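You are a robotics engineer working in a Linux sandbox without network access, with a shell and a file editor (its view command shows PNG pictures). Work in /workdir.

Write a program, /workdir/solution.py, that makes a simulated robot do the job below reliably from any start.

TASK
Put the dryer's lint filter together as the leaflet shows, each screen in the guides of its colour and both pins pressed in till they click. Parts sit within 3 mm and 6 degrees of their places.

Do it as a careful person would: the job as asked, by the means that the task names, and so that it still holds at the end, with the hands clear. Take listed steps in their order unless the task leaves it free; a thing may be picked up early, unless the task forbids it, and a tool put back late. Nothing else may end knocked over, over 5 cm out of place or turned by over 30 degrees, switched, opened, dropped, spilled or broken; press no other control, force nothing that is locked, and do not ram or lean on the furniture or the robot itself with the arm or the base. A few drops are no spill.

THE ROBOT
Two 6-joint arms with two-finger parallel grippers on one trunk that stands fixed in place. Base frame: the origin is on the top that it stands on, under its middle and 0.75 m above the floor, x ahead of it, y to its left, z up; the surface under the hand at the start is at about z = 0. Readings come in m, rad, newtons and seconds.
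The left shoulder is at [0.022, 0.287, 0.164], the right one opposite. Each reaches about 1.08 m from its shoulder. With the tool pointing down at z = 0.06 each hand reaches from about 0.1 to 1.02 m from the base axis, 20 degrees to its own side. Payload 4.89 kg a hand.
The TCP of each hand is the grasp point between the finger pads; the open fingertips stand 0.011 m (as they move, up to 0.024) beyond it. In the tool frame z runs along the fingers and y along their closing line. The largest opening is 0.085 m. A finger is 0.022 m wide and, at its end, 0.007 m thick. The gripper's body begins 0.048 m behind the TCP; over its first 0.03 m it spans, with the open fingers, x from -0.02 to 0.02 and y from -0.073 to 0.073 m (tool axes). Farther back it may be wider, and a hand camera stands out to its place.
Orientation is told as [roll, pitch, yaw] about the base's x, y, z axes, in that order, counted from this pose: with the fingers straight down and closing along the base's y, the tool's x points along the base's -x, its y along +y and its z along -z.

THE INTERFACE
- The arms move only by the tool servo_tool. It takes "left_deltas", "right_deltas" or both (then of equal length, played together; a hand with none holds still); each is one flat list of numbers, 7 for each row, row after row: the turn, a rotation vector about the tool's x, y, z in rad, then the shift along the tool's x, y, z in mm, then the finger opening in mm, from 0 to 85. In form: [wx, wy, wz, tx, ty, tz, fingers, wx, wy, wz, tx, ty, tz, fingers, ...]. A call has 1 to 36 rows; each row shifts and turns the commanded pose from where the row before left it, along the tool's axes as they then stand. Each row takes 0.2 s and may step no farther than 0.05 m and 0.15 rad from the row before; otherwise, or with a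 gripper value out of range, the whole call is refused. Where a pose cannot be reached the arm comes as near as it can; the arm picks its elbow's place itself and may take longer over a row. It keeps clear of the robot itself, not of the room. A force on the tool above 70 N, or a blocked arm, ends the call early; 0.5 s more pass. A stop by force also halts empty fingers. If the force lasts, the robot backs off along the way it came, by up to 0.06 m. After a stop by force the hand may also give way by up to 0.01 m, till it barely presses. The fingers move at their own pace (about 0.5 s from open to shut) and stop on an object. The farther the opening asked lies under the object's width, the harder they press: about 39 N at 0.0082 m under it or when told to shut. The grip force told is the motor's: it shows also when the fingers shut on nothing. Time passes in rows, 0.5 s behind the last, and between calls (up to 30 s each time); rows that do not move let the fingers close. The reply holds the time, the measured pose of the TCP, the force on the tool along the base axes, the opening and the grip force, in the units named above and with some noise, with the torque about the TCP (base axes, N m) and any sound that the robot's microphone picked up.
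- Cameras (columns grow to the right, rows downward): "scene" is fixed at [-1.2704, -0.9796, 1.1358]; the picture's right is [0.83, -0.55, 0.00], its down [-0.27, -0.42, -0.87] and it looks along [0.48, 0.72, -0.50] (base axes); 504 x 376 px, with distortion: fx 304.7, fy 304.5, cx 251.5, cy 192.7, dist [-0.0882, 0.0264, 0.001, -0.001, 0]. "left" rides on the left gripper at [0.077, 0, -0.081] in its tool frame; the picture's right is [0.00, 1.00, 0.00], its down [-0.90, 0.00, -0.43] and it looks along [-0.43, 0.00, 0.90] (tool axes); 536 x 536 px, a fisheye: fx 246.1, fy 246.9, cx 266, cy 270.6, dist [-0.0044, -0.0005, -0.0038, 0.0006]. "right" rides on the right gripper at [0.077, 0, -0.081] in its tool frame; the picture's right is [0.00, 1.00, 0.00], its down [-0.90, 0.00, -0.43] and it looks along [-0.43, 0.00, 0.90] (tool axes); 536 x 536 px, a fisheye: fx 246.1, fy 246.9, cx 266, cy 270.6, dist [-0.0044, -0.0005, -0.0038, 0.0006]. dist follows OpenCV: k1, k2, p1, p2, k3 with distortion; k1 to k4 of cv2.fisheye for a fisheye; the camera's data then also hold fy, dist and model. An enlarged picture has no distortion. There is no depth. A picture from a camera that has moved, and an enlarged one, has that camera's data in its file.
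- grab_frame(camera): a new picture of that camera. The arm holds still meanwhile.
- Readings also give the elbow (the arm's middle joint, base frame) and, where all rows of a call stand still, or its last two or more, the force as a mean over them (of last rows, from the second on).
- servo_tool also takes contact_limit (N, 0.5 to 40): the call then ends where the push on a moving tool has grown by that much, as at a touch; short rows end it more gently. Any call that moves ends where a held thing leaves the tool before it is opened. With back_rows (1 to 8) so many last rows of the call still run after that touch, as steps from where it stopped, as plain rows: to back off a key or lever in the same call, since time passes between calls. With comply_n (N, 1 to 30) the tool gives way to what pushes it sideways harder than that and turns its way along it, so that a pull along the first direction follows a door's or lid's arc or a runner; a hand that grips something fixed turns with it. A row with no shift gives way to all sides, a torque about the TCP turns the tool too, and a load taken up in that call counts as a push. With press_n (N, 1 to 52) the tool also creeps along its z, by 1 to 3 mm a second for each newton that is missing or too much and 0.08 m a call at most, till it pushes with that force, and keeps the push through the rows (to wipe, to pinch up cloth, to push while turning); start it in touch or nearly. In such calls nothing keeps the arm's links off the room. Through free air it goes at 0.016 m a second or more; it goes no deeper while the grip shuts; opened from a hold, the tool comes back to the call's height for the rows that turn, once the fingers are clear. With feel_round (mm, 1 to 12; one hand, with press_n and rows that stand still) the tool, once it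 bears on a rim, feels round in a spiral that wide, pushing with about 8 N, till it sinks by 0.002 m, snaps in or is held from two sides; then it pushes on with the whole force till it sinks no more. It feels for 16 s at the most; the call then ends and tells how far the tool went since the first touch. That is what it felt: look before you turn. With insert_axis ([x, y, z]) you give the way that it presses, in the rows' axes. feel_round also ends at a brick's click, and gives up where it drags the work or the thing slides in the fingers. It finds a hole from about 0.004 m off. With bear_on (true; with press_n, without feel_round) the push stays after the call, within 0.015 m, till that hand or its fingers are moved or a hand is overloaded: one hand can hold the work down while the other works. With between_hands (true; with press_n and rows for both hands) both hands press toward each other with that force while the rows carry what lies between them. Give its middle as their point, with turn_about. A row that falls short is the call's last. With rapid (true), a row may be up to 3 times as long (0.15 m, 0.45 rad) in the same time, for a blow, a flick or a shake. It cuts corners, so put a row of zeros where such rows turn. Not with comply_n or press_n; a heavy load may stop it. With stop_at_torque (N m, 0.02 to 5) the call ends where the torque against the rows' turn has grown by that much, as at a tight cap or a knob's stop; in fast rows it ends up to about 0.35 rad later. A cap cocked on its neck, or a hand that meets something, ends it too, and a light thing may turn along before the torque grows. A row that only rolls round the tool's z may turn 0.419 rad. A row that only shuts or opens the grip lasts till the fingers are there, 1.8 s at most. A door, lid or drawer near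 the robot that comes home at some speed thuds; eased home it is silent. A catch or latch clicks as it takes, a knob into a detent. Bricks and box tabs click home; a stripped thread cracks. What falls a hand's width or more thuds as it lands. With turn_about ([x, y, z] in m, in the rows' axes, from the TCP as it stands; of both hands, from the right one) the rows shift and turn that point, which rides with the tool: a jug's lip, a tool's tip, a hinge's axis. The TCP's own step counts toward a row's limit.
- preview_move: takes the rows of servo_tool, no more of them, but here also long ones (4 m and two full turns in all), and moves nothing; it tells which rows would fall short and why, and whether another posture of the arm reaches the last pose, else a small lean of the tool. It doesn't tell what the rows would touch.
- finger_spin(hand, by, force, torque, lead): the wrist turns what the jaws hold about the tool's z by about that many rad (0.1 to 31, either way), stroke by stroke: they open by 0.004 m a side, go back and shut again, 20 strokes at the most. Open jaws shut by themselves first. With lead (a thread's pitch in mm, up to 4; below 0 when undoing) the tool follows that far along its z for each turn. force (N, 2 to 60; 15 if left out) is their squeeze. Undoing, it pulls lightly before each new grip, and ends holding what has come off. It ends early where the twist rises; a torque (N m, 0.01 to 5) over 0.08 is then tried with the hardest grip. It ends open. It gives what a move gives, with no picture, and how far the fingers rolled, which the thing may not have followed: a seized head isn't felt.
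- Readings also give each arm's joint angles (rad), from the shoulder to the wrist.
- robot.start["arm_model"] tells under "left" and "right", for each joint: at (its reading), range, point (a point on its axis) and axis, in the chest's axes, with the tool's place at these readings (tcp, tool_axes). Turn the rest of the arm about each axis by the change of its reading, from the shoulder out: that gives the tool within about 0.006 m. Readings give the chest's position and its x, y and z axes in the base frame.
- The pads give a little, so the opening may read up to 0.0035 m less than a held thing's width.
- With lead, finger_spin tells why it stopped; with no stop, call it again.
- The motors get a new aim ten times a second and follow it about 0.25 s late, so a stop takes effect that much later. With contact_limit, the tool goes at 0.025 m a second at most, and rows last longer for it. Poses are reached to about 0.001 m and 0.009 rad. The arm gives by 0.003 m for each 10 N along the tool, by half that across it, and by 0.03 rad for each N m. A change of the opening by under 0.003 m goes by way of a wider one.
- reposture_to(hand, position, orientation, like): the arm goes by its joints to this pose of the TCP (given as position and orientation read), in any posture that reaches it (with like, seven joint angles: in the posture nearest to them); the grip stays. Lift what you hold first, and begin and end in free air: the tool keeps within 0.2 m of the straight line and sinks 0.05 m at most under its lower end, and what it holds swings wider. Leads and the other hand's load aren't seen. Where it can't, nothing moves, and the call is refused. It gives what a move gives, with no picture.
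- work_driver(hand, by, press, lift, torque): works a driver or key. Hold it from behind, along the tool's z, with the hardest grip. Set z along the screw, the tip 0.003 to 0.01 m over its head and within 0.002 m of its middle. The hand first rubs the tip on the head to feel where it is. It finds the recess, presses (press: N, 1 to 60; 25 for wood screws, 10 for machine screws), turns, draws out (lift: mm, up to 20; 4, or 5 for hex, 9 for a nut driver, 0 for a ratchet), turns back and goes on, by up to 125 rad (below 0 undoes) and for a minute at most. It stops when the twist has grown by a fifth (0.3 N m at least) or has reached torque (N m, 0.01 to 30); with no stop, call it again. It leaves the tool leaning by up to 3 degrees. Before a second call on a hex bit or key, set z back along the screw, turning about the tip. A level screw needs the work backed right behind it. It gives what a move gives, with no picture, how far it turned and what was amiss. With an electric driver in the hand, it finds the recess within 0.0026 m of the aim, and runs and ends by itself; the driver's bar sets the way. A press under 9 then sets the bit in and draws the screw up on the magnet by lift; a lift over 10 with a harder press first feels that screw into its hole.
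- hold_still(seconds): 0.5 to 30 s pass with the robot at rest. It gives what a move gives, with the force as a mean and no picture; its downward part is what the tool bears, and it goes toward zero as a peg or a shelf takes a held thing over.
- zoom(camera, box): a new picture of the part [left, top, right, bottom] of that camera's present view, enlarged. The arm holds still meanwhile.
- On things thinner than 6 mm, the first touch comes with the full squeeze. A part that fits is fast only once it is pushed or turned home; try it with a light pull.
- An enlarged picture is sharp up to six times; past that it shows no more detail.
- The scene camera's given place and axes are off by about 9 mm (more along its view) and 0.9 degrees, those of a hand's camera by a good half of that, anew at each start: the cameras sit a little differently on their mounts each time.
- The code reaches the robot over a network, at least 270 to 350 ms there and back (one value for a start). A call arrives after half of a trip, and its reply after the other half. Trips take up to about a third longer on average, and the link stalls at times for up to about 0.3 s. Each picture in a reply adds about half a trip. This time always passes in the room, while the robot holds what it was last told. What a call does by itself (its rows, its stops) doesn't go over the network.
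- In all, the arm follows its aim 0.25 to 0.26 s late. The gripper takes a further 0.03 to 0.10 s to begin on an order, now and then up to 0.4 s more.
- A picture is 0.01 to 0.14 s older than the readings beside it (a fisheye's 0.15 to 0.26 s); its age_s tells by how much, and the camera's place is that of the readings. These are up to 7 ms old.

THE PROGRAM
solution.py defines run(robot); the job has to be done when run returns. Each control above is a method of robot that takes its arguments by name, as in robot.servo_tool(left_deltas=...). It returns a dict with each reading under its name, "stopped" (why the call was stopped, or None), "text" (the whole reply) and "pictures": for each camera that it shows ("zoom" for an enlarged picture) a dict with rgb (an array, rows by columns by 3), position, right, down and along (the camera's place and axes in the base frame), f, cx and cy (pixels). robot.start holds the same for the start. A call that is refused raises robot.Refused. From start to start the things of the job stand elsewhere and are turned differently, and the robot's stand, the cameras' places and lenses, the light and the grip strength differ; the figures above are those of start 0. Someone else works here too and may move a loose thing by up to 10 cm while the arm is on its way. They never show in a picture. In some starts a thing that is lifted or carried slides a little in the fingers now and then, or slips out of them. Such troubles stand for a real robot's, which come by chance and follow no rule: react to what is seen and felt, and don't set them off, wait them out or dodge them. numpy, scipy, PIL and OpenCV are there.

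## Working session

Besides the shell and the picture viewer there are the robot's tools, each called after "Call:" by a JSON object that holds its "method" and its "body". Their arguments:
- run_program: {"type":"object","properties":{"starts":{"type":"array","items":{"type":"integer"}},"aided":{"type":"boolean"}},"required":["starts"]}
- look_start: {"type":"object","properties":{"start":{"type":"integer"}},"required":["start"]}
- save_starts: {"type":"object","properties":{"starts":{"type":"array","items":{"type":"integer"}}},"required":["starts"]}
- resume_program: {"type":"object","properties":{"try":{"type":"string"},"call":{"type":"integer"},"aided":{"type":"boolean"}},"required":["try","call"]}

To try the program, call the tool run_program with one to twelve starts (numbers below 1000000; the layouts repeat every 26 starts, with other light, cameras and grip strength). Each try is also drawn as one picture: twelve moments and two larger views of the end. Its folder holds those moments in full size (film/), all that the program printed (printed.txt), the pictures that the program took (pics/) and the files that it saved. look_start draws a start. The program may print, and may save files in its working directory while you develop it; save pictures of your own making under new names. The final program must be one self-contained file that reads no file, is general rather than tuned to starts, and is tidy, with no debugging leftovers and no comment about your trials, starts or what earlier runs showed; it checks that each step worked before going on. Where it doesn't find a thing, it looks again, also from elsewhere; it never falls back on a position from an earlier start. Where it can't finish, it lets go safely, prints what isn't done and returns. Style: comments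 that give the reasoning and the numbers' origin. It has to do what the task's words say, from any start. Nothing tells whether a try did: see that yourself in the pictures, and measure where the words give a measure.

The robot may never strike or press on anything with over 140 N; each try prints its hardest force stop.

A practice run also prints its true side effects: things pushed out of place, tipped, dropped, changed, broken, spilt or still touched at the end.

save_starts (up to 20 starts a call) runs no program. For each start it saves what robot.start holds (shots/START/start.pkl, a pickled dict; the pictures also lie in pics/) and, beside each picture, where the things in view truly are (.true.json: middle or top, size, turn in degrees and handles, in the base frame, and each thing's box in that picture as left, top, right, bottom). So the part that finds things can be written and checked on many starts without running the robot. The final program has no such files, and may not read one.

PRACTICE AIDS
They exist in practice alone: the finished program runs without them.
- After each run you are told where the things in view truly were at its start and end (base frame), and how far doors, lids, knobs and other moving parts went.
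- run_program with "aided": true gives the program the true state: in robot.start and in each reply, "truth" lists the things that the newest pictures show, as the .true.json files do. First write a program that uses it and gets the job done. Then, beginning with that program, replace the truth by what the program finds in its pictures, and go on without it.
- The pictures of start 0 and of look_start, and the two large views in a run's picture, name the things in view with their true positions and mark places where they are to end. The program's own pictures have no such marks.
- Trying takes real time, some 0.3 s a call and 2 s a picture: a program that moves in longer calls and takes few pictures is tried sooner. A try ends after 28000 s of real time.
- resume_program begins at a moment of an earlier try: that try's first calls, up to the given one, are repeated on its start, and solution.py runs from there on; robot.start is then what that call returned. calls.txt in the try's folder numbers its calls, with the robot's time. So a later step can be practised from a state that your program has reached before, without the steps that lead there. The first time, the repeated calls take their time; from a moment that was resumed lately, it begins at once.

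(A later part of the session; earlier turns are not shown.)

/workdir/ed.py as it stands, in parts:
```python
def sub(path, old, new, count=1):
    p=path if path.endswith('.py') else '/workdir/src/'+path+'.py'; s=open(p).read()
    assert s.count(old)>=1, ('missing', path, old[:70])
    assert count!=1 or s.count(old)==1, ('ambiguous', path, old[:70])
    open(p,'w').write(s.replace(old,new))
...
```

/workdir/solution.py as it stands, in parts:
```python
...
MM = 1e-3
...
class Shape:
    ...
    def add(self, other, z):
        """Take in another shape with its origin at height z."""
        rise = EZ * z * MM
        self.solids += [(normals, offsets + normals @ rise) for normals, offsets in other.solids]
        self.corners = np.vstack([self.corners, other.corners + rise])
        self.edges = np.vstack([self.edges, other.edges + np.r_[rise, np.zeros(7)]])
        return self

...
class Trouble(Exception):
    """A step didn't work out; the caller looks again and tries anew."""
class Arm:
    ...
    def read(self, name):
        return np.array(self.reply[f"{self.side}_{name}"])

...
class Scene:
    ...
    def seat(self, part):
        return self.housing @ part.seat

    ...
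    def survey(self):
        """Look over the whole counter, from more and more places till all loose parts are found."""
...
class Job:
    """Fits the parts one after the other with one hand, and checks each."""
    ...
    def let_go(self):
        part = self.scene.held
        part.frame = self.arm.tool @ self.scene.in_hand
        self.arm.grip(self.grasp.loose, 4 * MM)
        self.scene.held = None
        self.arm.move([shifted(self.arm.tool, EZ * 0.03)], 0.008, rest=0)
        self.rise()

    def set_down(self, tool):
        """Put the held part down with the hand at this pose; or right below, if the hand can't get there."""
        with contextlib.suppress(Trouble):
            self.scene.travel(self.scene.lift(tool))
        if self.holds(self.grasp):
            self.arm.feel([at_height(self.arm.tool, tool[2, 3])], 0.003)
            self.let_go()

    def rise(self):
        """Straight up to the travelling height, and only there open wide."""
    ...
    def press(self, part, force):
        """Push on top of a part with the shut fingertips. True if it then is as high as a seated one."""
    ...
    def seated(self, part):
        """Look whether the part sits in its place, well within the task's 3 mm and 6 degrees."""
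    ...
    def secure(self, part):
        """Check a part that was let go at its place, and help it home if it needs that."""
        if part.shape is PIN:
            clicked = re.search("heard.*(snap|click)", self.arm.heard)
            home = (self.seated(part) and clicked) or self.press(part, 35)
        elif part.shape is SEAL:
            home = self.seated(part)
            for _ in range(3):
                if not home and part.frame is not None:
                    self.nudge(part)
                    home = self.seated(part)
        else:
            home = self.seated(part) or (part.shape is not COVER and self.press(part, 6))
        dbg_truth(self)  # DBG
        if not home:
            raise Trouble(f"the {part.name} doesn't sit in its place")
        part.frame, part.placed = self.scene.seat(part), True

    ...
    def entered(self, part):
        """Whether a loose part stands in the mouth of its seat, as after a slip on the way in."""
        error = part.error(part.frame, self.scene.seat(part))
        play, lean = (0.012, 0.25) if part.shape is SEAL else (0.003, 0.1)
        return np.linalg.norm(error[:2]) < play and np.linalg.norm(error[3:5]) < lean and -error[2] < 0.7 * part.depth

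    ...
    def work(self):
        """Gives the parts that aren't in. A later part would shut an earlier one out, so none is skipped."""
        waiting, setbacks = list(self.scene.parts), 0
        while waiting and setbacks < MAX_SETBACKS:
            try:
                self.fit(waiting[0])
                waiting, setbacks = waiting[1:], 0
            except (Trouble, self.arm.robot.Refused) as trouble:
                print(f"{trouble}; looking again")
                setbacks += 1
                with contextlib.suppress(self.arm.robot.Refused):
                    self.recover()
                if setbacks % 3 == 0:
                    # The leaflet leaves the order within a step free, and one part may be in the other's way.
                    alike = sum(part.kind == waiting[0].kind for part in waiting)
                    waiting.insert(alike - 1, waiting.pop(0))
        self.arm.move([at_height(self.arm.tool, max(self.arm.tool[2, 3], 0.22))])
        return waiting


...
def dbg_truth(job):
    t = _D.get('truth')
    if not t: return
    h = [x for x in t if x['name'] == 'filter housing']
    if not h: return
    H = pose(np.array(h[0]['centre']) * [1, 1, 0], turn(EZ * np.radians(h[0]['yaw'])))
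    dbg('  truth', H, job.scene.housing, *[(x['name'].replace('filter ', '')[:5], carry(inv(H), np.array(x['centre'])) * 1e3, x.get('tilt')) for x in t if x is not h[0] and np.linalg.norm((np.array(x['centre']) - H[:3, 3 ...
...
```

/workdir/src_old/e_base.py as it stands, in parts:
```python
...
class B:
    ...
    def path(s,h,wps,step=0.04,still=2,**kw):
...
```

```bash
cd /workdir && cat src/e_scene.py
```

```text
# ---------------------------------------------------------------- knowing where things are

# The lane for long moves and turns lies this far ahead and is twice this wide. A load sweeps 0.16 m
# round, and there clears the trunk as well as what stands behind and beside the parts.
LANE, LANE_SIDE = 0.25, 0.18
# The map of free room has 5 mm cells and spans 1.5 m each way from the trunk.
CELL, CELLS = 0.005, 600


def cells(points):
    return np.clip(np.rint(points[:, :2] / CELL) + CELLS // 2, 0, CELLS - 1).astype(np.int32)


class Scene:
    """What stands where, as the working hand's camera has seen it, and safe travel over it."""

    def __init__(self, robot, arm):
        self.robot, self.arm = robot, arm
        self.mount = np.eye(4)
        self.parts = parts_list()
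        self.housing = self.leaflet = None
        self.boards = {}
        self.surveys = 0
        # For each cell, how far it lies from room that is known to be free of furniture.
        self.unknown = np.full((CELLS, CELLS), CELL)
        self.held, self.in_hand = None, None

    # ---- the model

    def shell(self):
        """The housing as it shows from outside: with the seal and the cover once that is on."""
        return CLOSED if any(part.shape is COVER and part.placed for part in self.parts) else HOUSING

    def things(self, but=None):
        """(shape, pose) of all that is known to stand on the counter, but for one part or the shell."""
        shell = self.shell()
        known = [(part.shape, part.frame) for part in self.parts
                 if part.frame is not None and part not in (but, self.held)
                 and not (shell is CLOSED and part.placed and part.shape is not PIN)]
        return known + ([] if self.housing is None or but is shell else [(shell, self.housing)])

    def fixtures(self):
        """What else is in the way. The boards count 1.5 mm lower, since the fingers may feel down to them."""
        known = [(TRUNK, np.eye(4)), *((shape, at_height(frame, -1.5 * MM)) for shape, frame in self.boards.items())]
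        return known + ([] if self.leaflet is None else [(LEAFLET, self.leaflet)])

    def middle(self):
        """How far to the left the work lies, by the best mark that is known."""
        start = pose(self.robot.start[f"{self.arm.side}_position"])
        return next(frame[1, 3] for frame in (self.leaflet, self.housing, start) if frame is not None)

    def load(self, tool):
        return [(self.held.shape, tool @ self.in_hand)] if self.held else []

    def seat(self, part):
        return self.housing @ part.seat

    def move_housing(self, frame):
        for part in self.parts:
            if part.placed:
                part.frame = frame @ inv(self.housing) @ part.frame
        self.housing = frame

    def clearance(self, points, but=None):
        """The least distance from the points to anything known; 40 mm at most."""
        nearest = 0.04
        for shape, frame in self.things(but) + self.fixtures():
            local = (points - frame[:3, 3]) @ frame[:3, :3]
            near = np.all(np.abs(local) < shape.extent + nearest, axis=1)
            if near.any():
                nearest = min(nearest, shape.distance(local[near]).min())
        return nearest

    def way_out(self, points):
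        """The level step that brings the points out from under the flange, which juts out by 10 mm at 34 mm high."""
        local = carry(inv(self.housing), points)
        depth = HOUSING_BODY[:2] + 2 * MM - np.abs(local[:, :2])
        under = depth.min(1) * ((local[:, 2] < 0.034) & (depth.min(1) < 0.014))
        worst = under.argmax()
        axis = depth[worst].argmin()
        return self.housing[:3, axis] * np.sign(local[worst, axis]) * max(0, under[worst])

    def mark_free(self):
        """No furniture stands among the parts, the leaflet and the robot, whose shoulder sweeps 0.2 m round."""
        sweeps = [self.arm.base + 0.2 * turn(EZ * angle) @ EX for angle in np.radians(range(0, 360, 30))]
        marks = np.vstack([*sweeps, -0.3 * EX, *(frame[:3, 3] for _, frame in self.things()),
                           *(carry(frame, shape.corners) for shape, frame in self.fixtures())])
        outline = cv2.convexHull(cells(np.vstack([marks, marks * EY])))
        unknown = cv2.fillConvexPoly((self.unknown > 0).astype(np.uint8), outline, 0)
        self.unknown = ndimage.distance_transform_edt(unknown) * CELL

    def risk(self, points):
        """A cost for standing out of the free room. It rises steeply past 50 mm, the least that a hand needs."""
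        columns, rows = cells(points).T
        return (self.unknown[rows, columns].max() / 0.05) ** 3

    # ---- travel

    def lift(self, tool, margin=0.018):
        """The pose raised till hand and load pass over everything by margin; screens stand 70 mm high."""
        points = [carry(tool, gripper(0.0).corners), carry(tool, gripper(MAX_OPENING).corners), carry(tool, BULK)]
        points += [carry(frame, shape.corners) for shape, frame in self.load(tool)]
        top = max([0.07] + [carry(frame, shape.corners)[:, 2].max() for shape, frame in self.things()])
        return shifted(tool, EZ * max(0, top + margin - np.vstack(points)[:, 2].min()))

    def route(self, goal):
        """A safe way to the goal that the arm can follow, or None."""
        centre = self.in_hand[:3, 3] if self.held else np.zeros(3)
        lanes = [((near, self.middle() - LANE_SIDE), (far, self.middle() + LANE_SIDE))
                 for near, far in ((LANE - 0.07, LANE), (LANE, LANE), (LANE + 0.08, LANE + 0.08))]
        # A hand that leans back toward the trunk may have to pass further out, or over it.
        ways = [(self.lift, lane) for lane in lanes] + [(functools.partial(self.lift, margin=0.13), lanes[1])]
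        if apart(self.lift(self.arm.tool), self.lift(goal)) < 0.13 and askew(self.arm.tool, goal) < 0.6:
            ways.insert(0, (self.lift, (-np.inf, np.inf)))
        routes = filter(None, (self.arm.route(goal, lift, centre, lane) for lift, lane in ways))
        if self.held:
            load = carry(self.in_hand, self.held.shape.edges[:, :3])
            routes = sorted(routes, key=lambda route: round(max(self.arm.crowding(tool, load) for tool in route)))
        return next(filter(self.arm.reaches, routes), None)

    def travel(self, *goals):
        """Go to the first of the goals that can be reached."""
        route = next(filter(None, map(self.route, goals)), None)
        if route is None:
            raise Trouble("the hand can't get there")
        stopped = self.arm.move(route, rest=2)
        if stopped or apart(self.arm.tool, route[-1]) > 0.01:
            raise Trouble(f"the hand didn't arrive ({stopped})")

    def upright(self, x, y=0.0, z=0.0, across=True):
        """The two upright poses of the hand at a place of the housing, the safer and nearer one first.

        The camera stands out across the housing, or else along it.
        """
        tools = [self.housing @ pose([x, y, z], turn(EZ * (yaw + across * np.pi / 2)) @ DOWN) for yaw in (0, np.pi)]
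        return sorted(tools, key=lambda tool: askew(self.arm.tool, tool) + self.risk(carry(tool, BULK)))

    # ---- pictures

    def _view(self, picture):
        view = View(picture, self.mount, self.arm.opening)
        self.arm.tool = view.tool
        dbg_view(view)  # DBG
        return view

    def overview(self):
        return self._view(self.robot.grab_frame(camera=self.arm.side)["pictures"][self.arm.side])

    def close_up(self, points, margin=0.012):
        """An enlarged picture that holds the points, with margin (m) round them."""
        lens = View(self.robot.start["pictures"][self.arm.side], np.eye(4))
        local = carry(inv(self.arm.tool @ CAMERA @ self.mount), points)
        depth = np.maximum(local[:, 2:], 0.02)
        plane = np.clip(np.vstack([(local[:, :2] + side) / depth for side in (-margin, margin)]), -1.6, 1.6)
        middle, half = (plane.min(0) + plane.max(0)) / 2, np.ptp(plane, axis=0).max() / 2
        # The enlarged picture spans the box's corners, which the fisheye draws in more than its sides.
        low, high, far = middle - half, middle + half, np.abs(middle) + half
        sides = [[low[0], far[1], 1], [far[0], low[1], 1], [high[0], far[1], 1], [far[0], high[1], 1]]
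        pixels = lens.project(carry(lens.camera, np.array(sides)))[range(4), [0, 1, 0, 1]]
        first = np.clip(pixels[:2], 0, len(lens.rgb) - 41)
        box = [*first, *np.clip(pixels[2:], first + 40, len(lens.rgb) - 1)]
        return self._view(self.robot.zoom(camera=self.arm.side, box=[float(x) for x in box])["pictures"]["zoom"])

    # ---- finding

    def stations(self, round_number):
        """Places to look from, 0.3 m up in the middle of the reach."""
        pattern = [[(0.34, 0.0, 0.0), (0.36, -0.15, 0.0), (0.27, 0.19, 0.0)],
                   [(0.36, 0.17, 0.6), (0.22, 0.0, -0.6), (0.32, -0.17, -0.6)],
                   [(0.28, -0.2, 0.6), (0.4, 0.0, 0.0), (0.22, 0.2, -0.6)]][round_number % 3]
        return [pose([x, self.middle() + y, 0.3], turn(EZ * yaw) @ DOWN) for x, y, yaw in pattern]

    def look_round(self, round_number):
        for station in self.stations(round_number):
            with contextlib.suppress(Trouble):
                self.travel(station)
                yield self.overview()

    def headed(self, view, frame):
        """The housing's pose turned so that its orange guides are at -x; as before if they don't show."""
        tops = np.array([[x + side, y, 52] for x in (-60, 60) for side in (-4.6, 4.6) for y in (-37, 37)]) * MM
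        pixels = view.project(carry(frame, tops))[None]
        tint = (view.sample(view.layer("purple"), pixels) - view.sample(view.layer("orange"), pixels))[0]
        vote = tint @ np.sign(tops[:, 0]) + (0 if self.housing is None else 0.5 * frame[:3, 0] @ self.housing[:3, 0])
        if abs(vote) < 0.2:
            raise Trouble("the colours of the guides don't show")
        return frame if vote > 0 else frame @ pose(rotation=turn(EZ * np.pi))

    def find_housing(self):
        """Search for the housing from above. The first time it also serves to calibrate the camera."""
        shape = self.shell()
        for round_number in range(2):
            for view in self.look_round(round_number):
                others = self.load(view.tool)
                fits = [refine([view], shape, guess, LEVEL, (6, 4, 3, 2), others)
                        for guess in sweep(view, shape, 0, 0.075 if shape is CLOSED else 0.052, view.eye, 0.3)]
                frame = max(fits, key=lambda fit: fit[1])[0]
                view = self.close_up(carry(frame, shape.corners))
                frame, agree = track(view, shape, frame, NEARLY_LEVEL, others)
                dbg("find_housing", frame, agree)  # DBG
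                if agree > 0.65:
                    frame = self.headed(view, at_height(levelled(frame), 0))
                    if self.housing is not None:
                        return self.move_housing(frame)
                    if self.calibrate(frame):
                        return None
        raise Trouble("the housing wasn't found")

    def calibrate(self, frame):
        """Fit the camera's mount to the pads and to the housing, seen from near by with the hand turned.

        False if the housing was moved away meanwhile.
        """
        pads, housings = [], []
        for yaw in (-0.8, 0.8):
            self.travel(*(pose(frame[:3, 3] + [x, 0, 0.15], turn(EZ * yaw) @ DOWN) for x in (0.02, 0.08)))
            view = self.close_up(carry(frame, HOUSING.corners))
            frame, agree = track(view, HOUSING, frame, NEARLY_LEVEL, [])
            if agree < 0.65:
                return False
            frame = at_height(levelled(frame), 0)
            housings.append((view, frame))
            pads.append(self.pad_view())
        fit_mount(self.mount, pads, housings)
        self.housing = track(view, HOUSING, frame, LEVEL, [])[0]
        dbg("mount", self.mount, [track(view, HOUSING, frame, LEVEL, []) for view, frame in housings])  # DBG
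        return True

    def pad_view(self):
        return View(self.close_up(carry(self.arm.tool, PADS.edges[:, :3]), 0.011).picture, self.mount)

    def follow_housing(self, view):
        """Update the housing's pose from a close view. False if it isn't there any more."""
        shape = self.shell()
        found, agree = track(view, shape, self.housing, LEVEL, self.things(shape) + self.load(view.tool))
        dbg("follow", gap(self.housing, found)[[0, 1, 5]] * 1e3, agree)  # DBG
        if agree > 0.65:
            self.move_housing(found)
        return agree > 0.65

    def find_boards(self, views, loose):
        """Each board is looked for where it was, and under each part that it holds at first."""
        for shape, homes in HOMES.items():
            guesses = [at_height(levelled(part.frame), 0) @ pose(rotation=turn(EZ * yaw)) @ pose(np.array(home) * -MM)
                       for part in loose if part.frame is not None for home in homes.get(part.kind, ())
                       for yaw in (-np.pi / 2, np.pi / 2)]
            guesses = [pose(guess[:3, 3], turn(EZ * np.arctan2(guess[1, 0], guess[0, 0]))) for guess in guesses]
            fits = [refine(views, shape, guess, LEVEL, (6, 4, 3, 2), self.things())
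                    for guess in guesses + ([self.boards[shape]] if shape in self.boards else [])]
            frame, agree = max(fits, key=lambda fit: fit[1], default=(None, 0))
            dbg("board", frame, sorted(fit[1] for fit in fits)[:-4:-1])  # DBG
            if agree > 0.65:
                self.boards[shape] = frame

    def sightings(self, part, views):
        """Lists of fits of a part to views from afar; each further list takes longer to make."""
        shape, others = part.shape, self.things(part)
        centre, radius = self.housing[:3, 3], 0.5
        if shape.colour in COLOURS:
            yield [best_fit(some, shape, settle(some, shape, cloud, others), others)
                   for cloud, some in coloured_places(views, shape.colour, centre, radius)]
            return
        views, found = views[-3:], []

        def slanted(guesses):
            return [best_fit(views, shape, [tumble(views, shape, guess, self.housing)], others) for guess in guesses]

        yield slanted(part.trail)
        # Seal and cover lie level on their board, unless they were dropped or moved.
        z, top = (0.023, 0.003) if shape is SEAL else (BOARD, 0.029)
        for view in views:
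            found.append(sweep(view, shape, z, top, centre, radius))
            yield [best_fit(views, shape, [guess], others) for guess in found[-1]]
        for guess in distinct(itertools.chain(*zip(*found)), 0.03, 6):
            yield slanted([guess])

    def find(self, part, views):
        """The likeliest pose of a part, or None."""
        # Half of a coloured outline doesn't agree by chance. Without a hue to go by, any straight edges
        # may agree, so the dark seal needs a larger share, and the pale cover on the pale counter the largest.
        least = {SEAL: 0.58, COVER: 0.74}.get(part.shape, 0.45)
        for fits in self.sightings(part, views):
            fits = [(frame, merit) for frame, merit in fits if merit > least and not self.mistaken(part, frame)]
            if fits:
                dbg("survey", part.name, sorted(fits, key=lambda fit: -fit[1])[:3])  # DBG
                return rested(part.shape, max(fits, key=lambda fit: fit[1])[0])
        dbg("survey", part.name, [])  # DBG
        return None

    def mistaken(self, part, frame):
        """Whether a fit has only caught something that looks alike: a twin, another oblong, or a drawing."""
        core = carry(frame, 0.5 * part.shape.edges[:, :3])
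        for shape, other in self.things(part) + self.fixtures():
            if shape in (part.shape, LEAFLET) and shape.distance(carry(inv(other), core)).min() < -MM:
                return True
            if shape in (HOUSING, SEAL) and part.shape is COVER and apart(frame, other) < 0.06 and frame[2, 3] < 0.035:
                return True
        # It rests on the counter at the lowest, and on the cover, 75 mm up, at the highest.
        return not -0.012 < carry(frame, part.shape.corners)[:, 2].min() < 0.08

    def survey(self):
        """Look over the whole counter, from more and more places till all loose parts are found."""
        loose, views = [part for part in self.parts if not part.placed], []
        for part in loose:
            part.frame = None
        for _ in range(3):
            views += self.look_round(self.surveys)
            self.surveys += 1
            if len(views) < 2:
                continue
            if self.leaflet is None:
                self.leaflet = find_leaflet(views[-3:], self.housing[:3, 3])
            for part in loose:
                if part.frame is None:
                    part.frame = self.find(part, views)
            if all(part.frame is not None for part in loose):
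                break
        # Of two alike the one nearer to the housing goes first, as it may stand in the other's way.
        for first, second in zip(loose, loose[1:]):
            if first.shape is second.shape and second.frame is not None and (
                    first.frame is None or apart(second.frame, self.housing) < apart(first.frame, self.housing)):
                first.frame, second.frame = second.frame, first.frame
        if views:
            self.find_boards(views[-3:], loose)
        self.mark_free()
        for part in loose:
            part.home = part.frame if part.home is None else part.home

    def spots(self):
        """Flat places to lay a part on: the two roomiest beside the lane, and where parts stood at first."""
        def crowded(spot):
            patch = spot + 0.035 * np.array(list(itertools.product(range(-2, 3), range(-2, 3), [0])))
            # Within 0.25 m of the arm's foot the hand can hardly lean.
            by_foot = np.linalg.norm(spot - self.arm.base) < 0.25
            return by_foot + self.risk(patch) - sum(map(self.clearance, patch[:, None]))

        grid = [np.array([LANE + x, self.middle() + y, 0])
                for x in np.linspace(-0.12, 0.12, 7) for y in np.linspace(-0.3, 0.3, 13)]
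        homes = [np.r_[part.home[:2, 3], BOARD * (part.shape is COVER)] for part in self.parts
                 if part.shape in (FOAM, COVER, PIN) and part.home is not None]
        return sorted(grid, key=crowded)[:2] + homes

    def begin(self):
        # The hand may start behind the top of the leaflet, which stands 0.27 m high.
        self.arm.move([at_height(self.arm.tool, 0.36)], 0.02)
        self.travel(*self.stations(0))
        self.mount[:] = rough_mount(self.pad_view())
        self.find_housing()


def levelled(frame):
    """The frame with its most upright axis set plumb."""
    axis = np.abs(frame[2, :3]).argmax()
    up = frame[:3, axis] * np.sign(frame[2, axis])
    return nudged(frame, np.r_[0, 0, 0, unit(np.cross(up, EZ)) * np.arccos(min(1, up[2]))])


def rested(shape, frame):
    """A fitted pose, levelled if its tilt is mere noise. A pin on its 8 mm tip can't lean at all."""
    tilt = np.linalg.norm(gap(frame, levelled(frame))[3:])
    if tilt < np.radians(30 if shape is PIN and abs(frame[2, 2]) > 0.8 else 2.5):
        frame = levelled(frame)
    if shape is PIN and abs(frame[2, 2]) < 0.8:
        across = unit(np.cross(frame[:3, 2], EZ))
        frame = pose(frame[:3, 3], np.c_[np.cross(across, frame[:3, 2]), across, frame[:3, 2]])
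    return frame
```

```bash
cd /workdir && grep -n "class Part" -A45 src/b_parts.py; cat ed.py; cat build.sh; grep -n "side effect\|leant\|Side" -i runs/038_start1064/*.txt | head
```

```text
157:class Part:
158-    """A part and its seat in the housing (mm).
159-
160-    depth is its way from the first edge that it may meet down to the seat; it is guided well enough
161-    to be let go from fall above the seat. spins are the turns about its upright that change nothing,
162-    twins all such turns.
163-    """
164-
165-    def __init__(self, name, shape, seat, depth, fall, holds, spins=2, reversible=True):
166-        self.name, self.kind, self.shape, self.grasps = name, name.split()[-1], shape, holds
167-        self.seat, self.depth, self.fall = pose(np.array(seat) * MM), depth * MM, fall * MM
168-        self.spins = [pose(rotation=turn(EZ * 2 * np.pi * k / spins)) for k in range(spins)]
169-        self.twins = self.spins + [spin @ pose(rotation=turn(EX * np.pi)) for spin in self.spins if reversible]
170-        # Its pose now and when it was first seen, and poses along the way on which it last slipped out.
171-        self.frame, self.home, self.trail = None, None, []
172-        self.placed = False
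173-
174-    def over(self, height):
175-        """Its pose on the way in, counted from the seat."""
176-        return pose(EZ * height)
177-
178-    def error(self, frame, goal):
179-        """The step from frame to goal, for the twin of frame that needs the least turn."""
180-        return min((gap(frame @ twin, goal) for twin in self.twins), key=lambda step: np.linalg.norm(step[3:]))
181-
182-
183-class Seal(Part):
184-    def over(self, height):
185-        """The far bar goes first, 4 degrees down, and is drawn against the rim as it sinks.
186-
187-        So each short bar in turn has most of the 3 mm of play, where a level frame has half of it.
188-        """
189-        bar = pose(EX * 0.089)
190-        return pose([3 * MM - 0.18 * height, 0, height]) @ bar @ pose(rotation=turn(EY * -0.07)) @ inv(bar)
191-
192-
193-def parts_list():
194-    """The parts in the leaflet's order: foam blocks, screens, seal frame, cover, pins."""
195-    slight, steep = (0, -15, 15), (0, -15, 15, -30, 30, -45, 45)
196-    # The grasps with down=-EX can't seat a part. They serve to move or turn one that lies awkwardly.
197-    foam = (grasps(EX, 24, (0, 0, 5), steep, 10) + grasps(EY, 78, (0, 0, 10), steep[:5], 6, 2.0)
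198-            + lying_grasps(78, 9, 9, 7) + grasps(EZ, 60, (-6, 0, 0), steep[:5], 9, down=-EX)
199-            + grasps(EZ, 60, (0, 25, 0), steep[:5], 4, 2.0, down=-EX)
200-            + grasps(EY, 78, (0, 0, 0), steep[:5], 4, 2.0, down=-EX))
201-    screen = (grasps(EX, 4, (0, 0, 14), steep, 7) + lying_grasps(78, 1.4, 14, 1.5)
202-              + grasps(EZ, 62, (-1.4, 0, 0), [0], 1.5, down=-EX)
def sub(path, old, new, count=1):
    p=path if path.endswith('.py') else '/workdir/src/'+path+'.py'; s=open(p).read()
    assert s.count(old)>=1, ('missing', path, old[:70])
    assert count!=1 or s.count(old)==1, ('ambiguous', path, old[:70])
    open(p,'w').write(s.replace(old,new))
def between(path, start, end, new):
    p=path if path.endswith('.py') else '/workdir/src/'+path+'.py'; s=open(p).read()
    assert s.count(start)==1, ('start', s.count(start), start)
    i=s.index(start); j=s.index(end,i+1) if end else len(s)
    open(p,'w').write(s[:i]+new+s[j:])
#!/bin/bash
cd /workdir
if [ "$1" = final ]; then cat src/{a_geom,b_parts,c_view,d_arm,e_scene,f_job}.py | grep -v '# DBG$' > solution.py
else cat src/{a_geom,b_parts,c_view,d_arm,e_scene,f_job,z_debug}.py > solution.py; fi
python3 -c "exec(open('/workdir/solution.py').read())" && wc -l solution.py
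```

```bash
cd /workdir && grep -h "seated pin\|pressed\|heard: snap" runs/036_*/printed.txt runs/038_*/printed.txt runs/036_*/log.txt runs/038_*/log.txt | cut -c1-150 | head -120
```

```text
358.5 v45 c241 pressed -1.08 [0.00 -0.60 8.10]
592.0 v73 c414   reply heard: snap <415.6 -15.6 78.1|180.0 0.4 -157.7> [-2.00 -0.70 2.70] [0.00 0.02 -0.03]
608.0 v75 c423 seated pin [-0.23 -0.90 0.41 2.10 -1.36 -0.69] 0.889
660.7 v81 c463   reply heard: snap / stopped in row 9 (right hand): the force on the tool changed by as much as was asked; the commanded pose now lies
681.2 v83 c473 seated pin [0.06 0.15 0.67 -0.35 0.54 -0.71] 0.926
591.1 v73 c393   reply heard: snap <297.6 112.9 75.9|-179.8 -0.1 99.7> [-5.20 -3.30 22] [-0.10 0.15 -0.01]
603.7 v75 c401 seated pin [-0.66 -0.81 0.51 0.51 -1.82 0.21] 0.926
858.7 v92 c627 seated pin [-1.09 1.11 -6.02 -0.73 -14 0.06] 0.868
868.3 v92 c631   reply heard: snap <278.4 -94.3 91.4|-179.9 0.1 175.1> [-6.80 -6.20 33] [-0.17 0.18 0.03]
868.3 v92 c631 pressed -1.08 [-6.80 -6.20 33]
305.8 v41 c214 pressed -0.881 [-0.90 -0.60 5.10]
377.7 v49 c274 pressed -0.981 [-0.70 -0.10 5.70]
559.9 v72 c407   reply heard: snap <355.1 -51.1 79.2|-179.9 -0.4 135.9> [0.40 0.40 2.60] [-0.02 -0.02 0.00]
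575.1 v74 c416 seated pin [-0.20 -0.88 0.88 5.93 2.50 1.74] 0.926
651.0 v82 c474   reply heard: snap <200.5 103.6 77.2|179.9 15.2 120.6> [-3.80 -3.30 22] [-0.33 0.02 -0.04]
669.5 v84 c483 seated pin [0.67 -0.37 1.22 1.52 1.85 0.04] 0.923
287.4 v37 c167 pressed -0.981 [-1.10 -0.20 7.50]
422.1 v53 c276 pressed -0.881 [-0.60 -1.50 5.40]
602.9 v73 c401   reply heard: snap <286.0 111.3 76.0|-179.8 0.1 -96.5> [-3.50 -4.00 23] [-0.11 0.09 0.03]
615.0 v75 c409 seated pin [0.59 0.14 0.70 -2.46 2.03 0.77] 0.926
729.8 v83 c550   reply heard: snap <259.6 -105.5 76.2|-179.5 15.5 -82.7> [-5.10 -4.40 20] [0.06 0.14 0.07]
742.4 v85 c558 seated pin [0.84 0.48 0.24 2.41 2.73 0.08] 0.923
305.7 v41 c214 pressed -0.981 [-0.70 -0.50 5.40]
376.8 v49 c269 pressed -0.981 [0.00 -1.00 5.10]
565.9 v72 c410   reply heard: snap <279.5 121.1 76.7|179.6 -0.4 95.8> [-3.80 -2.50 22] [-0.08 0.12 0.01]
577.4 v74 c418 seated pin [-0.97 -0.53 0.68 0.69 -2.61 0.16] 0.926
633.4 v80 c458   reply heard: snap <298.3 -94.8 76.9|-179.8 15.4 -99.1> [-2.40 -6.70 21] [0.00 0.06 0.01]
645.8 v82 c466 seated pin [-1.20 0.67 0.31 1.26 -3.67 -0.25] 0.926
389.9 v43 c309 pressed -0.981 [-1.50 -0.60 8.10]
459.7 v51 c364 pressed -1.28 [1.40 -0.80 7.50]
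648.1 v71 c493   reply heard: snap <292.0 137.6 78.1|179.9 0.4 -90.2> [-3.50 -7.50 22] [-0.13 0.19 -0.01]
660.5 v73 c501 seated pin [0.43 -0.49 0.85 -1.17 1.83 -0.74] 0.926
724.1 v79 c547   reply heard: snap <289.6 -73.2 77.6|-179.5 0.5 89.5> [-6.00 -5.10 22] [-0.20 0.18 -0.01]
736.6 v81 c555 seated pin [-1.08 -0.16 0.58 3.83 -3.82 -0.60] 0.926
570.2 v76 c407   reply heard: snap <290.1 124.6 77.1|-179.8 -0.1 -75.0> [-3.90 -5.60 21] [-0.16 0.09 0.01]
582.2 v78 c415 seated pin [0.50 0.02 0.85 -1.53 1.56 0.93] 0.889
647.5 v86 c469   reply heard: snap <290.0 -87.8 77.7|-179.6 0.0 -90.5> [-4.10 -4.60 19] [0.01 0.12 0.02]
659.7 v88 c477 seated pin [-0.49 0.48 0.76 1.56 -1.86 0.87] 0.926
328.1 v41 c213 pressed -0.881 [1.00 -0.60 7.90]
401.5 v49 c270 pressed -1.08 [-0.40 -1.00 5.90]
585.5 v69 c399   reply heard: snap <343.1 6.2 77.9|179.9 -0.1 179.9> [-4.20 -4.50 20] [-0.19 -0.01 0.03]
598.0 v71 c407 seated pin [-0.37 0.08 0.77 -1.85 1.59 0.73] 0.889
662.1 v77 c451   reply heard: snap <137.9 -44.7 78.3|179.4 -0.3 14.4> [2.40 -6.00 20] [-0.16 0.02 0.03]
680.3 v79 c460 seated pin [0.10 0.51 0.65 -0.92 -2.18 0.08] 0.923
254.9 v33 c164 pressed -0.981 [-0.80 -1.50 5.70]
558.7 v69 c396   reply heard: snap <206.5 -42.0 79.0|180.0 0.4 -0.4> [-0.70 -1.70 3.40] [-0.04 0.05 0.00]
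578.7 v71 c406 seated pin [0.11 0.43 0.85 -2.36 -3.92 -0.16] 1
630.5 v77 c446   reply heard: snap <418.3 -44.6 78.5|179.9 0.3 164.4> [0.00 -0.10 1.70] [0.01 -0.01 -0.01]
646.5 v79 c455 seated pin [-0.61 0.04 0.81 -0.96 2.32 -0.49] 0.926
629.3 v55 c684 pressed -0.781 [-0.70 1.40 5.50]
818.4 v78 c821   reply heard: snap <410.8 81.9 79.1|-179.8 -0.4 -149.0> [-2.60 0.40 2.50] [0.04 0.11 0.02]
835.5 v80 c830 seated pin [0.45 -0.33 0.65 -1.70 5.55 1.70] 0.962
892.9 v86 c871   reply heard: snap <231.0 -27.4 76.4|179.6 0.0 -148.1> [-4.50 -4.60 22] [-0.08 0.02 0.03]
904.1 v88 c879 seated pin [0.54 0.06 0.61 1.70 0.25 1.17] 0.889
382.6 v38 c324 pressed -0.981 [-0.60 -0.90 5.70]
749.7 v79 c591   reply heard: snap <177.0 -45.0 76.1|-179.9 0.3 4.4> [-4.20 -6.10 21] [-0.17 0.06 0.03]
768.0 v81 c600 seated pin [-0.14 0.22 1.09 -0.95 -1.97 -0.19] 0.926
829.9 v87 c643   reply heard: snap <398.0 -82.8 73.7|-179.9 -32.5 -175.7> [-1.40 -3.10 20] [-0.04 0.24 0.03]
842.8 v89 c651 seated pin [-0.86 -0.46 0.35 2.27 0.33 0.07] 0.923
340.2 v45 c230 pressed -1.18 [-0.50 -1.10 5.30]
784.0 v82 c685   reply heard: snap / stopped in row 9 (right hand): the force on the tool changed by as much as was asked; the commanded pose now lies
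798.6 v84 c694 seated pin [0.09 -0.50 0.52 1.83 2.57 -0.42] 0.889
1069.6 v92 c1155   reply heard: snap <102.2 -44.8 78.9|-179.9 0.2 4.7> [-1.90 -3.50 23] [-0.13 0.09 -0.01]
1089.3 v94 c1164 seated pin [0.15 1.03 0.70 -2.87 -1.48 0.34] 0.926
704.2 v88 c551 seated pin [-0.44 0.02 -9.34 -0.21 -17 0.23] 0.718
715.0 v88 c557   reply heard: snap <211.9 -298.0 91.5|-179.9 -0.1 -139.7> [-10 -0.20 35] [-0.01 0.26 -0.02]
715.0 v88 c557 pressed -0.981 [-10 -0.20 35]
791.5 v96 c626   reply heard: snap <349.6 -459.1 77.1|179.7 0.3 115.6> [-3.60 2.10 20] [0.02 0.05 0.02]
803.5 v98 c634 seated pin [0.50 0.59 0.65 -1.90 0.91 0.99] 0.852
645.3 v72 c605   reply heard: snap <329.5 -40.2 76.5|179.9 -0.4 -13.5> [2.40 -6.00 21] [-0.19 -0.05 0.04]
657.7 v74 c613 seated pin [-0.87 -0.11 0.56 2.27 1.76 -0.65] 0.926
714.5 v80 c654   reply heard: snap <123.0 7.6 77.3|179.6 0.0 -13.3> [-2.20 -6.40 22] [-0.14 0.07 -0.02]
726.5 v82 c662 seated pin [-0.47 -0.49 1.05 0.65 -3.04 -1.99] 1
398.9 v52 c272 pressed -0.881 [-0.20 -0.90 7.30]
575.8 v72 c399   reply heard: snap <151.9 -66.1 77.8|-179.4 -0.1 -130.4> [-3.80 -6.60 22] [-0.13 0.10 0.01]
588.2 v74 c407 seated pin [-0.43 0.57 0.30 1.44 -5.09 0.19] 0.926
677.7 v80 c489   reply heard: snap <292.8 97.0 78.9|179.6 15.2 34.4> [-1.10 -6.00 22] [-0.19 0.11 0.04]
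690.1 v82 c497 seated pin [0.45 -0.50 1.05 2.29 -0.25 -0.26] 0.923
```

```bash
cd /workdir && cp -r src src_037 && cat > /tmp/e.py <<'EOF'
from ed import *
sub('b_parts', """        self.placed = False

    def over""", """        # Whether it was let go at its place and waits for its check, and whether it has passed that.
        self.unchecked = self.placed = False

    def over""")
sub('f_job', """            clicked = re.search("heard.*(snap|click)", self.arm.heard)
            home = (self.seated(part) and clicked) or self.press(part, 35)
""", """            home = self.seated(part) and re.search("heard.*(snap|click)", self.arm.heard)
            # A pin clicks some 2 mm before its head lies on the cover, so one that stands proud is pushed on too.
            if not home or part.frame[2, 3] > self.scene.seat(part)[2, 3] + 0.5 * MM:
                home = self.press(part, 35) or home
""")
sub('f_job', """        dbg_truth(self)  # DBG
        if not home:
""", """        dbg_truth(self)  # DBG
        part.unchecked = False
        if not home:
""")
sub('f_job', """        if part.frame is None:
            scene.survey()
            if part.frame is None:
                raise Trouble(f"the {part.name} wasn't found")
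            if self.entered(part):
                return self.secure(part)
""", """        if part.frame is None and not part.unchecked:
            scene.survey()
            if part.frame is None:
                raise Trouble(f"the {part.name} wasn't found")
            part.unchecked = self.entered(part)
        # A check that was cut short is made anew, so that no part that is in gets pulled at.
        if part.unchecked:
            return self.secure(part)
""")
sub('f_job', """        self.let_go()
        return self.secure(part)
""", """        part.unchecked = True
        self.let_go()
        return self.secure(part)
""")
EOF
python3 -c "import sys; sys.path.insert(0,'.'); exec(open('/tmp/e.py').read())" && ./build.sh && awk 'length>120' solution.py | grep -v DBG | head
```

```text
2014 solution.py
        return '<%s|%s>' % (' '.join('%.1f' % v for v in x[:3, 3] * 1e3), ' '.join('%.1f' % v for v in Rotation.from_matrix(x[:3, :3]).as_euler('xyz', True)))
    if isinstance(x, np.ndarray): return '[' + ' '.join('%.2f' % v if abs(v) < 10 else '%.0f' % v for v in x.ravel()) + ']'
    _D['log'].write('%5.1f v%d c%d ' % (_D['t'], len(_D['views']) - 1, _D['n']) + ' '.join(_f(x) for x in a) + '\n'); _D['log'].flush()
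    for old in _D['views'][:-12]: old._layers = {}; old._nearest = {}; old._fields = {}; old.rgb = np.asarray(old.picture['rgb'], 'u1'); old.picture = {**old.picture, 'rgb': old.rgb}
    sc = _D.get('scene'); start = self.tool; held = (_name(sc.held.shape), sc.in_hand) if sc and sc.held and self.side == 'right' else None
    if extra or r['stopped']: dbg('  reply', ' / '.join(extra)[:330], arm.measured(), arm.read('wrist_force'), arm.read('moment'))
    dbg('  truth', H, job.scene.housing, *[(x['name'].replace('filter ', '')[:5], carry(inv(H), np.array(x['centre'])) * 1e3, x.get('tilt')) for x in t if x is not h[0] and np.linalg.norm((np.array(x['centre']) - H[:3, 3])[:2]) < .112])
        if hasattr(v, 'fits') and out[1] >= v.fits.get(shape, (0, -1))[1]: v.fits[shape] = (out[0], out[1], others, frame)
            if name == 'preview_move' and 'fall short' in out['text']: dbg('  preview', out['text'][:200].replace('\n', ' '))
def _name(sh): return {id(HOUSING): 'housing', id(COVER): 'cover', id(CLOSED): 'closed', id(RACKS): 'racks', id(RAILS): 'rails'}.get(id(sh), sh.colour)
```

```bash
cd /workdir && cat > /tmp/e.py <<'EOF'
from ed import *
sub('f_job', "                if setbacks % 3 == 0:\n", "                if setbacks % 3 == 0 and not waiting[0].unchecked:\n")
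EOF
python3 -c "import sys; sys.path.insert(0,'.'); exec(open('/tmp/e.py').read())" && ./build.sh && cat >> solution.py <<'EOF'

_cut = set()
_seated0 = Job.seated
def _seated1(self, part):
    if id(part) not in _cut:
        _cut.add(id(part))
        raise Trouble("TEST: check cut short")
    return _seated0(self, part)
Job.seated = _seated1
EOF
python3 -c "exec(open('/workdir/solution.py').read())"
```

```text
2014 solution.py
```

Call:
{"method": "run_program", "body": {"starts": [1071,1090,1116]}}

```text
start 1071: the program ran to its end; ended at 965 s after 674 calls; force stops 0; side effects: none; picture: runs/039_start1071/film.png
truly, at the start (base frame, m): filter housing middle [0.22, 0.013, 0.026], turned 49.0 degrees; orange mesh screen middle [0.378, 0.199, 0.039], turned -91.0 degrees; green mesh screen middle [0.38, 0.309, 0.039], turned -91.0 degrees; purple mesh screen middle [0.379, 0.254, 0.039], turned -91.0 degrees; filter foam block middle [0.265, 0.321, 0.038], turned -91.0 degrees; filter foam block middle [0.025, 0.188, 0.03], turned -2.0 degrees; seal frame middle [0.251, -0.273, 0.023], turned -89.0 degrees; filter cover middle [0.381, -0.272, 0.032], turned -89.0 degrees; locking pin middle [0.362, 0.344, 0.02], turned -159.0 degrees; locking pin middle [0.223, 0.273, 0.03], turned -39.0 degrees; lint filter leaflet middle [0.563, 0.011, 0.133], turned -88.0 degrees; lint filter parts board middle [0.324, 0.255, 0.017], turned -91.0 degrees; cream trolley middle [0.488, 0.525, 0.382], turned -90.0 degrees; trolley castor middle [0.307, 0.433, 0.028], turned to 0.0 degrees (shut 0.0, open 360.0); trolley wheel middle [0.302, 0.433, 0.015], turned to 0.0 degrees (shut 0.0, open 360.0); lint filter fittings board middle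 [0.315, -0.273, 0.01], turned -89.0 degrees
truly, at the end (base frame, m): filter housing middle [0.22, 0.014, 0.026], turned 49.0 degrees; orange mesh screen middle [0.181, -0.031, 0.038], turned -131.0 degrees; green mesh screen middle [0.22, 0.014, 0.038], turned -131.0 degrees; purple mesh screen middle [0.259, 0.059, 0.038], turned 50.0 degrees; filter foam block middle [0.24, 0.038, 0.037], turned -131.0 degrees; filter foam block middle [0.2, -0.01, 0.037], turned 49.0 degrees; seal frame middle [0.22, 0.013, 0.043], turned 49.0 degrees; filter cover middle [0.22, 0.014, 0.07], turned -131.0 degrees; locking pin middle [0.289, 0.094, 0.048], turned 141.0 degrees; locking pin middle [0.151, -0.066, 0.048], turned 49.0 degrees; lint filter parts board middle [0.324, 0.255, 0.017], turned -91.0 degrees; lint filter leaflet middle [0.563, 0.011, 0.133], turned -88.0 degrees; trolley castor middle [0.307, 0.433, 0.028], turned to 0.0 degrees (shut 0.0, open 360.0); trolley wheel middle [0.302, 0.433, 0.015], turned to 0.0 degrees (shut 0.0, open 360.0); lint filter fittings board middle [0.315, -0.273, 0.01], turned -89.0 degrees; top white drawer unit drawer middle [0.169, -0.17, -0.111], slid to 0.0 (shut 0.0, open 0.475)
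truly, parts that move: trolley castor turns from 0 (shut) to 360 (open) degrees: 0 at the start, 0 to 0 on the way, 0 at the end; trolley wheel turns from 0 (shut) to 360 (open) degrees: 0 at the start, 0 to 0 on the way, 0 at the end; top white drawer unit drawer slides from 0 (shut) to 475 (open) mm: 0 at the start, 0 to 0 on the way, 0 at the end; second white drawer unit drawer slides from 0 (shut) to 475 (open) mm: 0 at the start, 0 to 0 on the way, 0 at the end; right white cupboard door turns from 0 (shut) to 108 (open) degrees: 0 at the start, 0 to 0 on the way, 0 at the end; trolley castor turns from 0 (shut) to 360 (open) degrees: 0 at the start, 0 to 0 on the way, 0 at the end; trolley wheel turns from 0 (shut) to 360 (open) degrees: 0 at the start, 0 to 0 on the way, 0 at the end; trolley castor turns from 0 (shut) to 360 (open) degrees: 0 at the start, 0 to 0 on the way, 0 at the end
TEST: check cut short; looking again
the hand didn't arrive (stopped in row 7 (right hand): the held thing left the tool; the commanded pose is now the measured one); looking again
TEST: check cut short; looking again
the filter is together

start 1090: the program ran to its end; ended at 744 s after 576 calls; force stops 0; side effects: none; picture: runs/039_start1090/film.png
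truly, at the start (base frame, m): filter housing middle [0.278, -0.376, 0.026], turned -49.0 degrees; orange mesh screen middle [0.365, -0.202, 0.039], turned -90.0 degrees; green mesh screen middle [0.365, -0.092, 0.039], turned -90.0 degrees; purple mesh screen middle [0.365, -0.147, 0.039], turned -90.0 degrees; filter foam block middle [0.026, -0.256, 0.03], turned -166.0 degrees; seal frame middle [0.261, -0.654, 0.023], turned -90.0 degrees; filter cover middle [0.391, -0.654, 0.032], turned -90.0 degrees; locking pin middle [0.449, -0.061, 0.02], turned 67.0 degrees; small spray bottle trigger middle [0.57, 0.419, 0.18], turned to -0.0 degrees (shut 0.0, open 20.0); iron plug middle [0.738, 0.49, 0.18], turned -90.0 degrees; small spray bottle middle [0.58, 0.39, 0.112], turned -70.0 degrees; lint filter leaflet middle [0.56, -0.382, 0.133], turned -90.0 degrees; iron cord middle [0.696, 0.539, 0.036]; toy panda middle [0.69, -0.115, 0.05], turned -90.0 degrees; pen pot middle [0.67, 0.31, 0.049], turned -90.0 degrees; iron heat dial middle [0.625, 0.735, 0.084], turned to 0.0 degrees (shut 0.0, open 270.0)
truly, at the end (base frame, m): filter housing middle [0.278, -0.378, 0.026], turned -49.0 degrees; seal frame middle [0.279, -0.378, 0.043], turned 131.0 degrees; filter cover middle [0.278, -0.377, 0.07], turned -49.0 degrees; locking pin middle [0.209, -0.297, 0.048], turned 161.0 degrees; locking pin middle [0.347, -0.458, 0.048], turned -43.0 degrees; lint filter leaflet middle [0.56, -0.382, 0.133], turned -90.0 degrees; lint filter fittings board middle [0.325, -0.654, 0.01], turned -90.0 degrees; lint filter parts board middle [0.31, -0.147, 0.017], turned -90.0 degrees; top white drawer unit drawer middle [0.169, -0.57, -0.111], slid to 0.0 (shut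 0.0, open 0.475)
truly, parts that move: small spray bottle trigger turns from 0 (shut) to 20 (open) degrees: -0 at the start, -0 to -0 on the way, -0 at the end; iron heat dial turns from 0 (shut) to 270 (open) degrees: 0 at the start, 0 to 0 on the way, 0 at the end; trolley wheel turns from 0 (shut) to 360 (open) degrees: 37.1 at the start, 31.9 to 37.1 on the way, 31.9 at the end; trolley castor turns from 0 (shut) to 360 (open) degrees: -10.2 at the start, -10.2 to -10.2 on the way, -10.2 at the end; top white drawer unit drawer slides from 0 (shut) to 475 (open) mm: 0 at the start, 0 to 0 on the way, 0 at the end; right white cupboard door turns from 0 (shut) to 108 (open) degrees: 0 at the start, 0 to 0 on the way, 0 at the end; trolley castor turns from 0 (shut) to 360 (open) degrees: -10.2 at the start, -10.2 to -10.2 on the way, -10.2 at the end; trolley wheel turns from 0 (shut) to 360 (open) degrees: 31.9 at the start, 31.9 to 31.9 on the way, 31.9 at the end
TEST: check cut short; looking again
the filter is together

start 1116: the program ran to its end; ended at 667 s after 556 calls; force stops 0; side effects: none; picture: runs/039_start1116/film.png
truly, at the start (base frame, m): filter housing middle [0.278, -0.376, 0.026], turned -49.0 degrees; orange mesh screen middle [0.365, -0.202, 0.039], turned -90.0 degrees; green mesh screen middle [0.365, -0.092, 0.039], turned -90.0 degrees; purple mesh screen middle [0.365, -0.147, 0.039], turned -90.0 degrees; filter foam block middle [0.026, -0.256, 0.03], turned -166.0 degrees; seal frame middle [0.261, -0.654, 0.023], turned -90.0 degrees; filter cover middle [0.391, -0.654, 0.032], turned -90.0 degrees; locking pin middle [0.449, -0.061, 0.02], turned 67.0 degrees; small spray bottle trigger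 middle [0.57, 0.419, 0.18], turned to -0.0 degrees (shut 0.0, open 20.0); iron plug middle [0.738, 0.49, 0.18], turned -90.0 degrees; small spray bottle middle [0.58, 0.39, 0.112], turned -70.0 degrees; lint filter leaflet middle [0.56, -0.382, 0.133], turned -90.0 degrees; iron cord middle [0.696, 0.539, 0.036]; pen pot middle [0.67, 0.31, 0.049], turned -90.0 degrees; iron heat dial middle [0.625, 0.735, 0.084], turned to 0.0 degrees (shut 0.0, open 270.0); green toy stand middle [0.684, -0.115, 0.009], turned -87.0 degrees
truly, at the end (base frame, m): filter housing middle [0.277, -0.375, 0.026], turned -49.0 degrees; seal frame middle [0.277, -0.376, 0.043], turned 131.0 degrees; filter cover middle [0.276, -0.375, 0.07], turned -49.0 degrees; locking pin middle [0.208, -0.295, 0.048], turned 162.0 degrees; locking pin middle [0.346, -0.456, 0.048], turned -30.0 degrees; lint filter leaflet middle [0.56, -0.382, 0.133], turned -90.0 degrees; lint filter fittings board middle [0.325, -0.654, 0.01], turned -90.0 degrees; lint filter parts board middle [0.31, -0.148, 0.017], turned -90.0 degrees; top white drawer unit drawer middle [0.169, -0.57, -0.111], slid to 0.0 (shut 0.0, open 0.475)
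truly, parts that move: small spray bottle trigger turns from 0 (shut) to 20 (open) degrees: -0 at the start, -0 to -0 on the way, -0 at the end; iron heat dial turns from 0 (shut) to 270 (open) degrees: 0 at the start, 0 to 0 on the way, 0 at the end; trolley castor turns from 0 (shut) to 360 (open) degrees: 10.9 at the start, -20.9 to 10.9 on the way, 10.9 at the end; trolley wheel turns from 0 (shut) to 360 (open) degrees: 37.1 at the start, 31.9 to 37.1 on the way, 31.9 at the end; top white drawer unit drawer slides from 0 (shut) to 475 (open) mm: 0 at the start, 0 to 0 on the way, 0 at the end; right white cupboard door turns from 0 (shut) to 108 (open) degrees: 0 at the start, 0 to 0 on the way, 0 at the end; second white drawer unit drawer slides from 0 (shut) to 475 (open) mm: 0 at the start, 0 to 0 on the way, 0 at the end; trolley wheel turns from 0 (shut) to 360 (open) degrees: 31.9 at the start, 31.9 to 31.9 on the way, 31.9 at the end
TEST: check cut short; looking again
the filter is together
```

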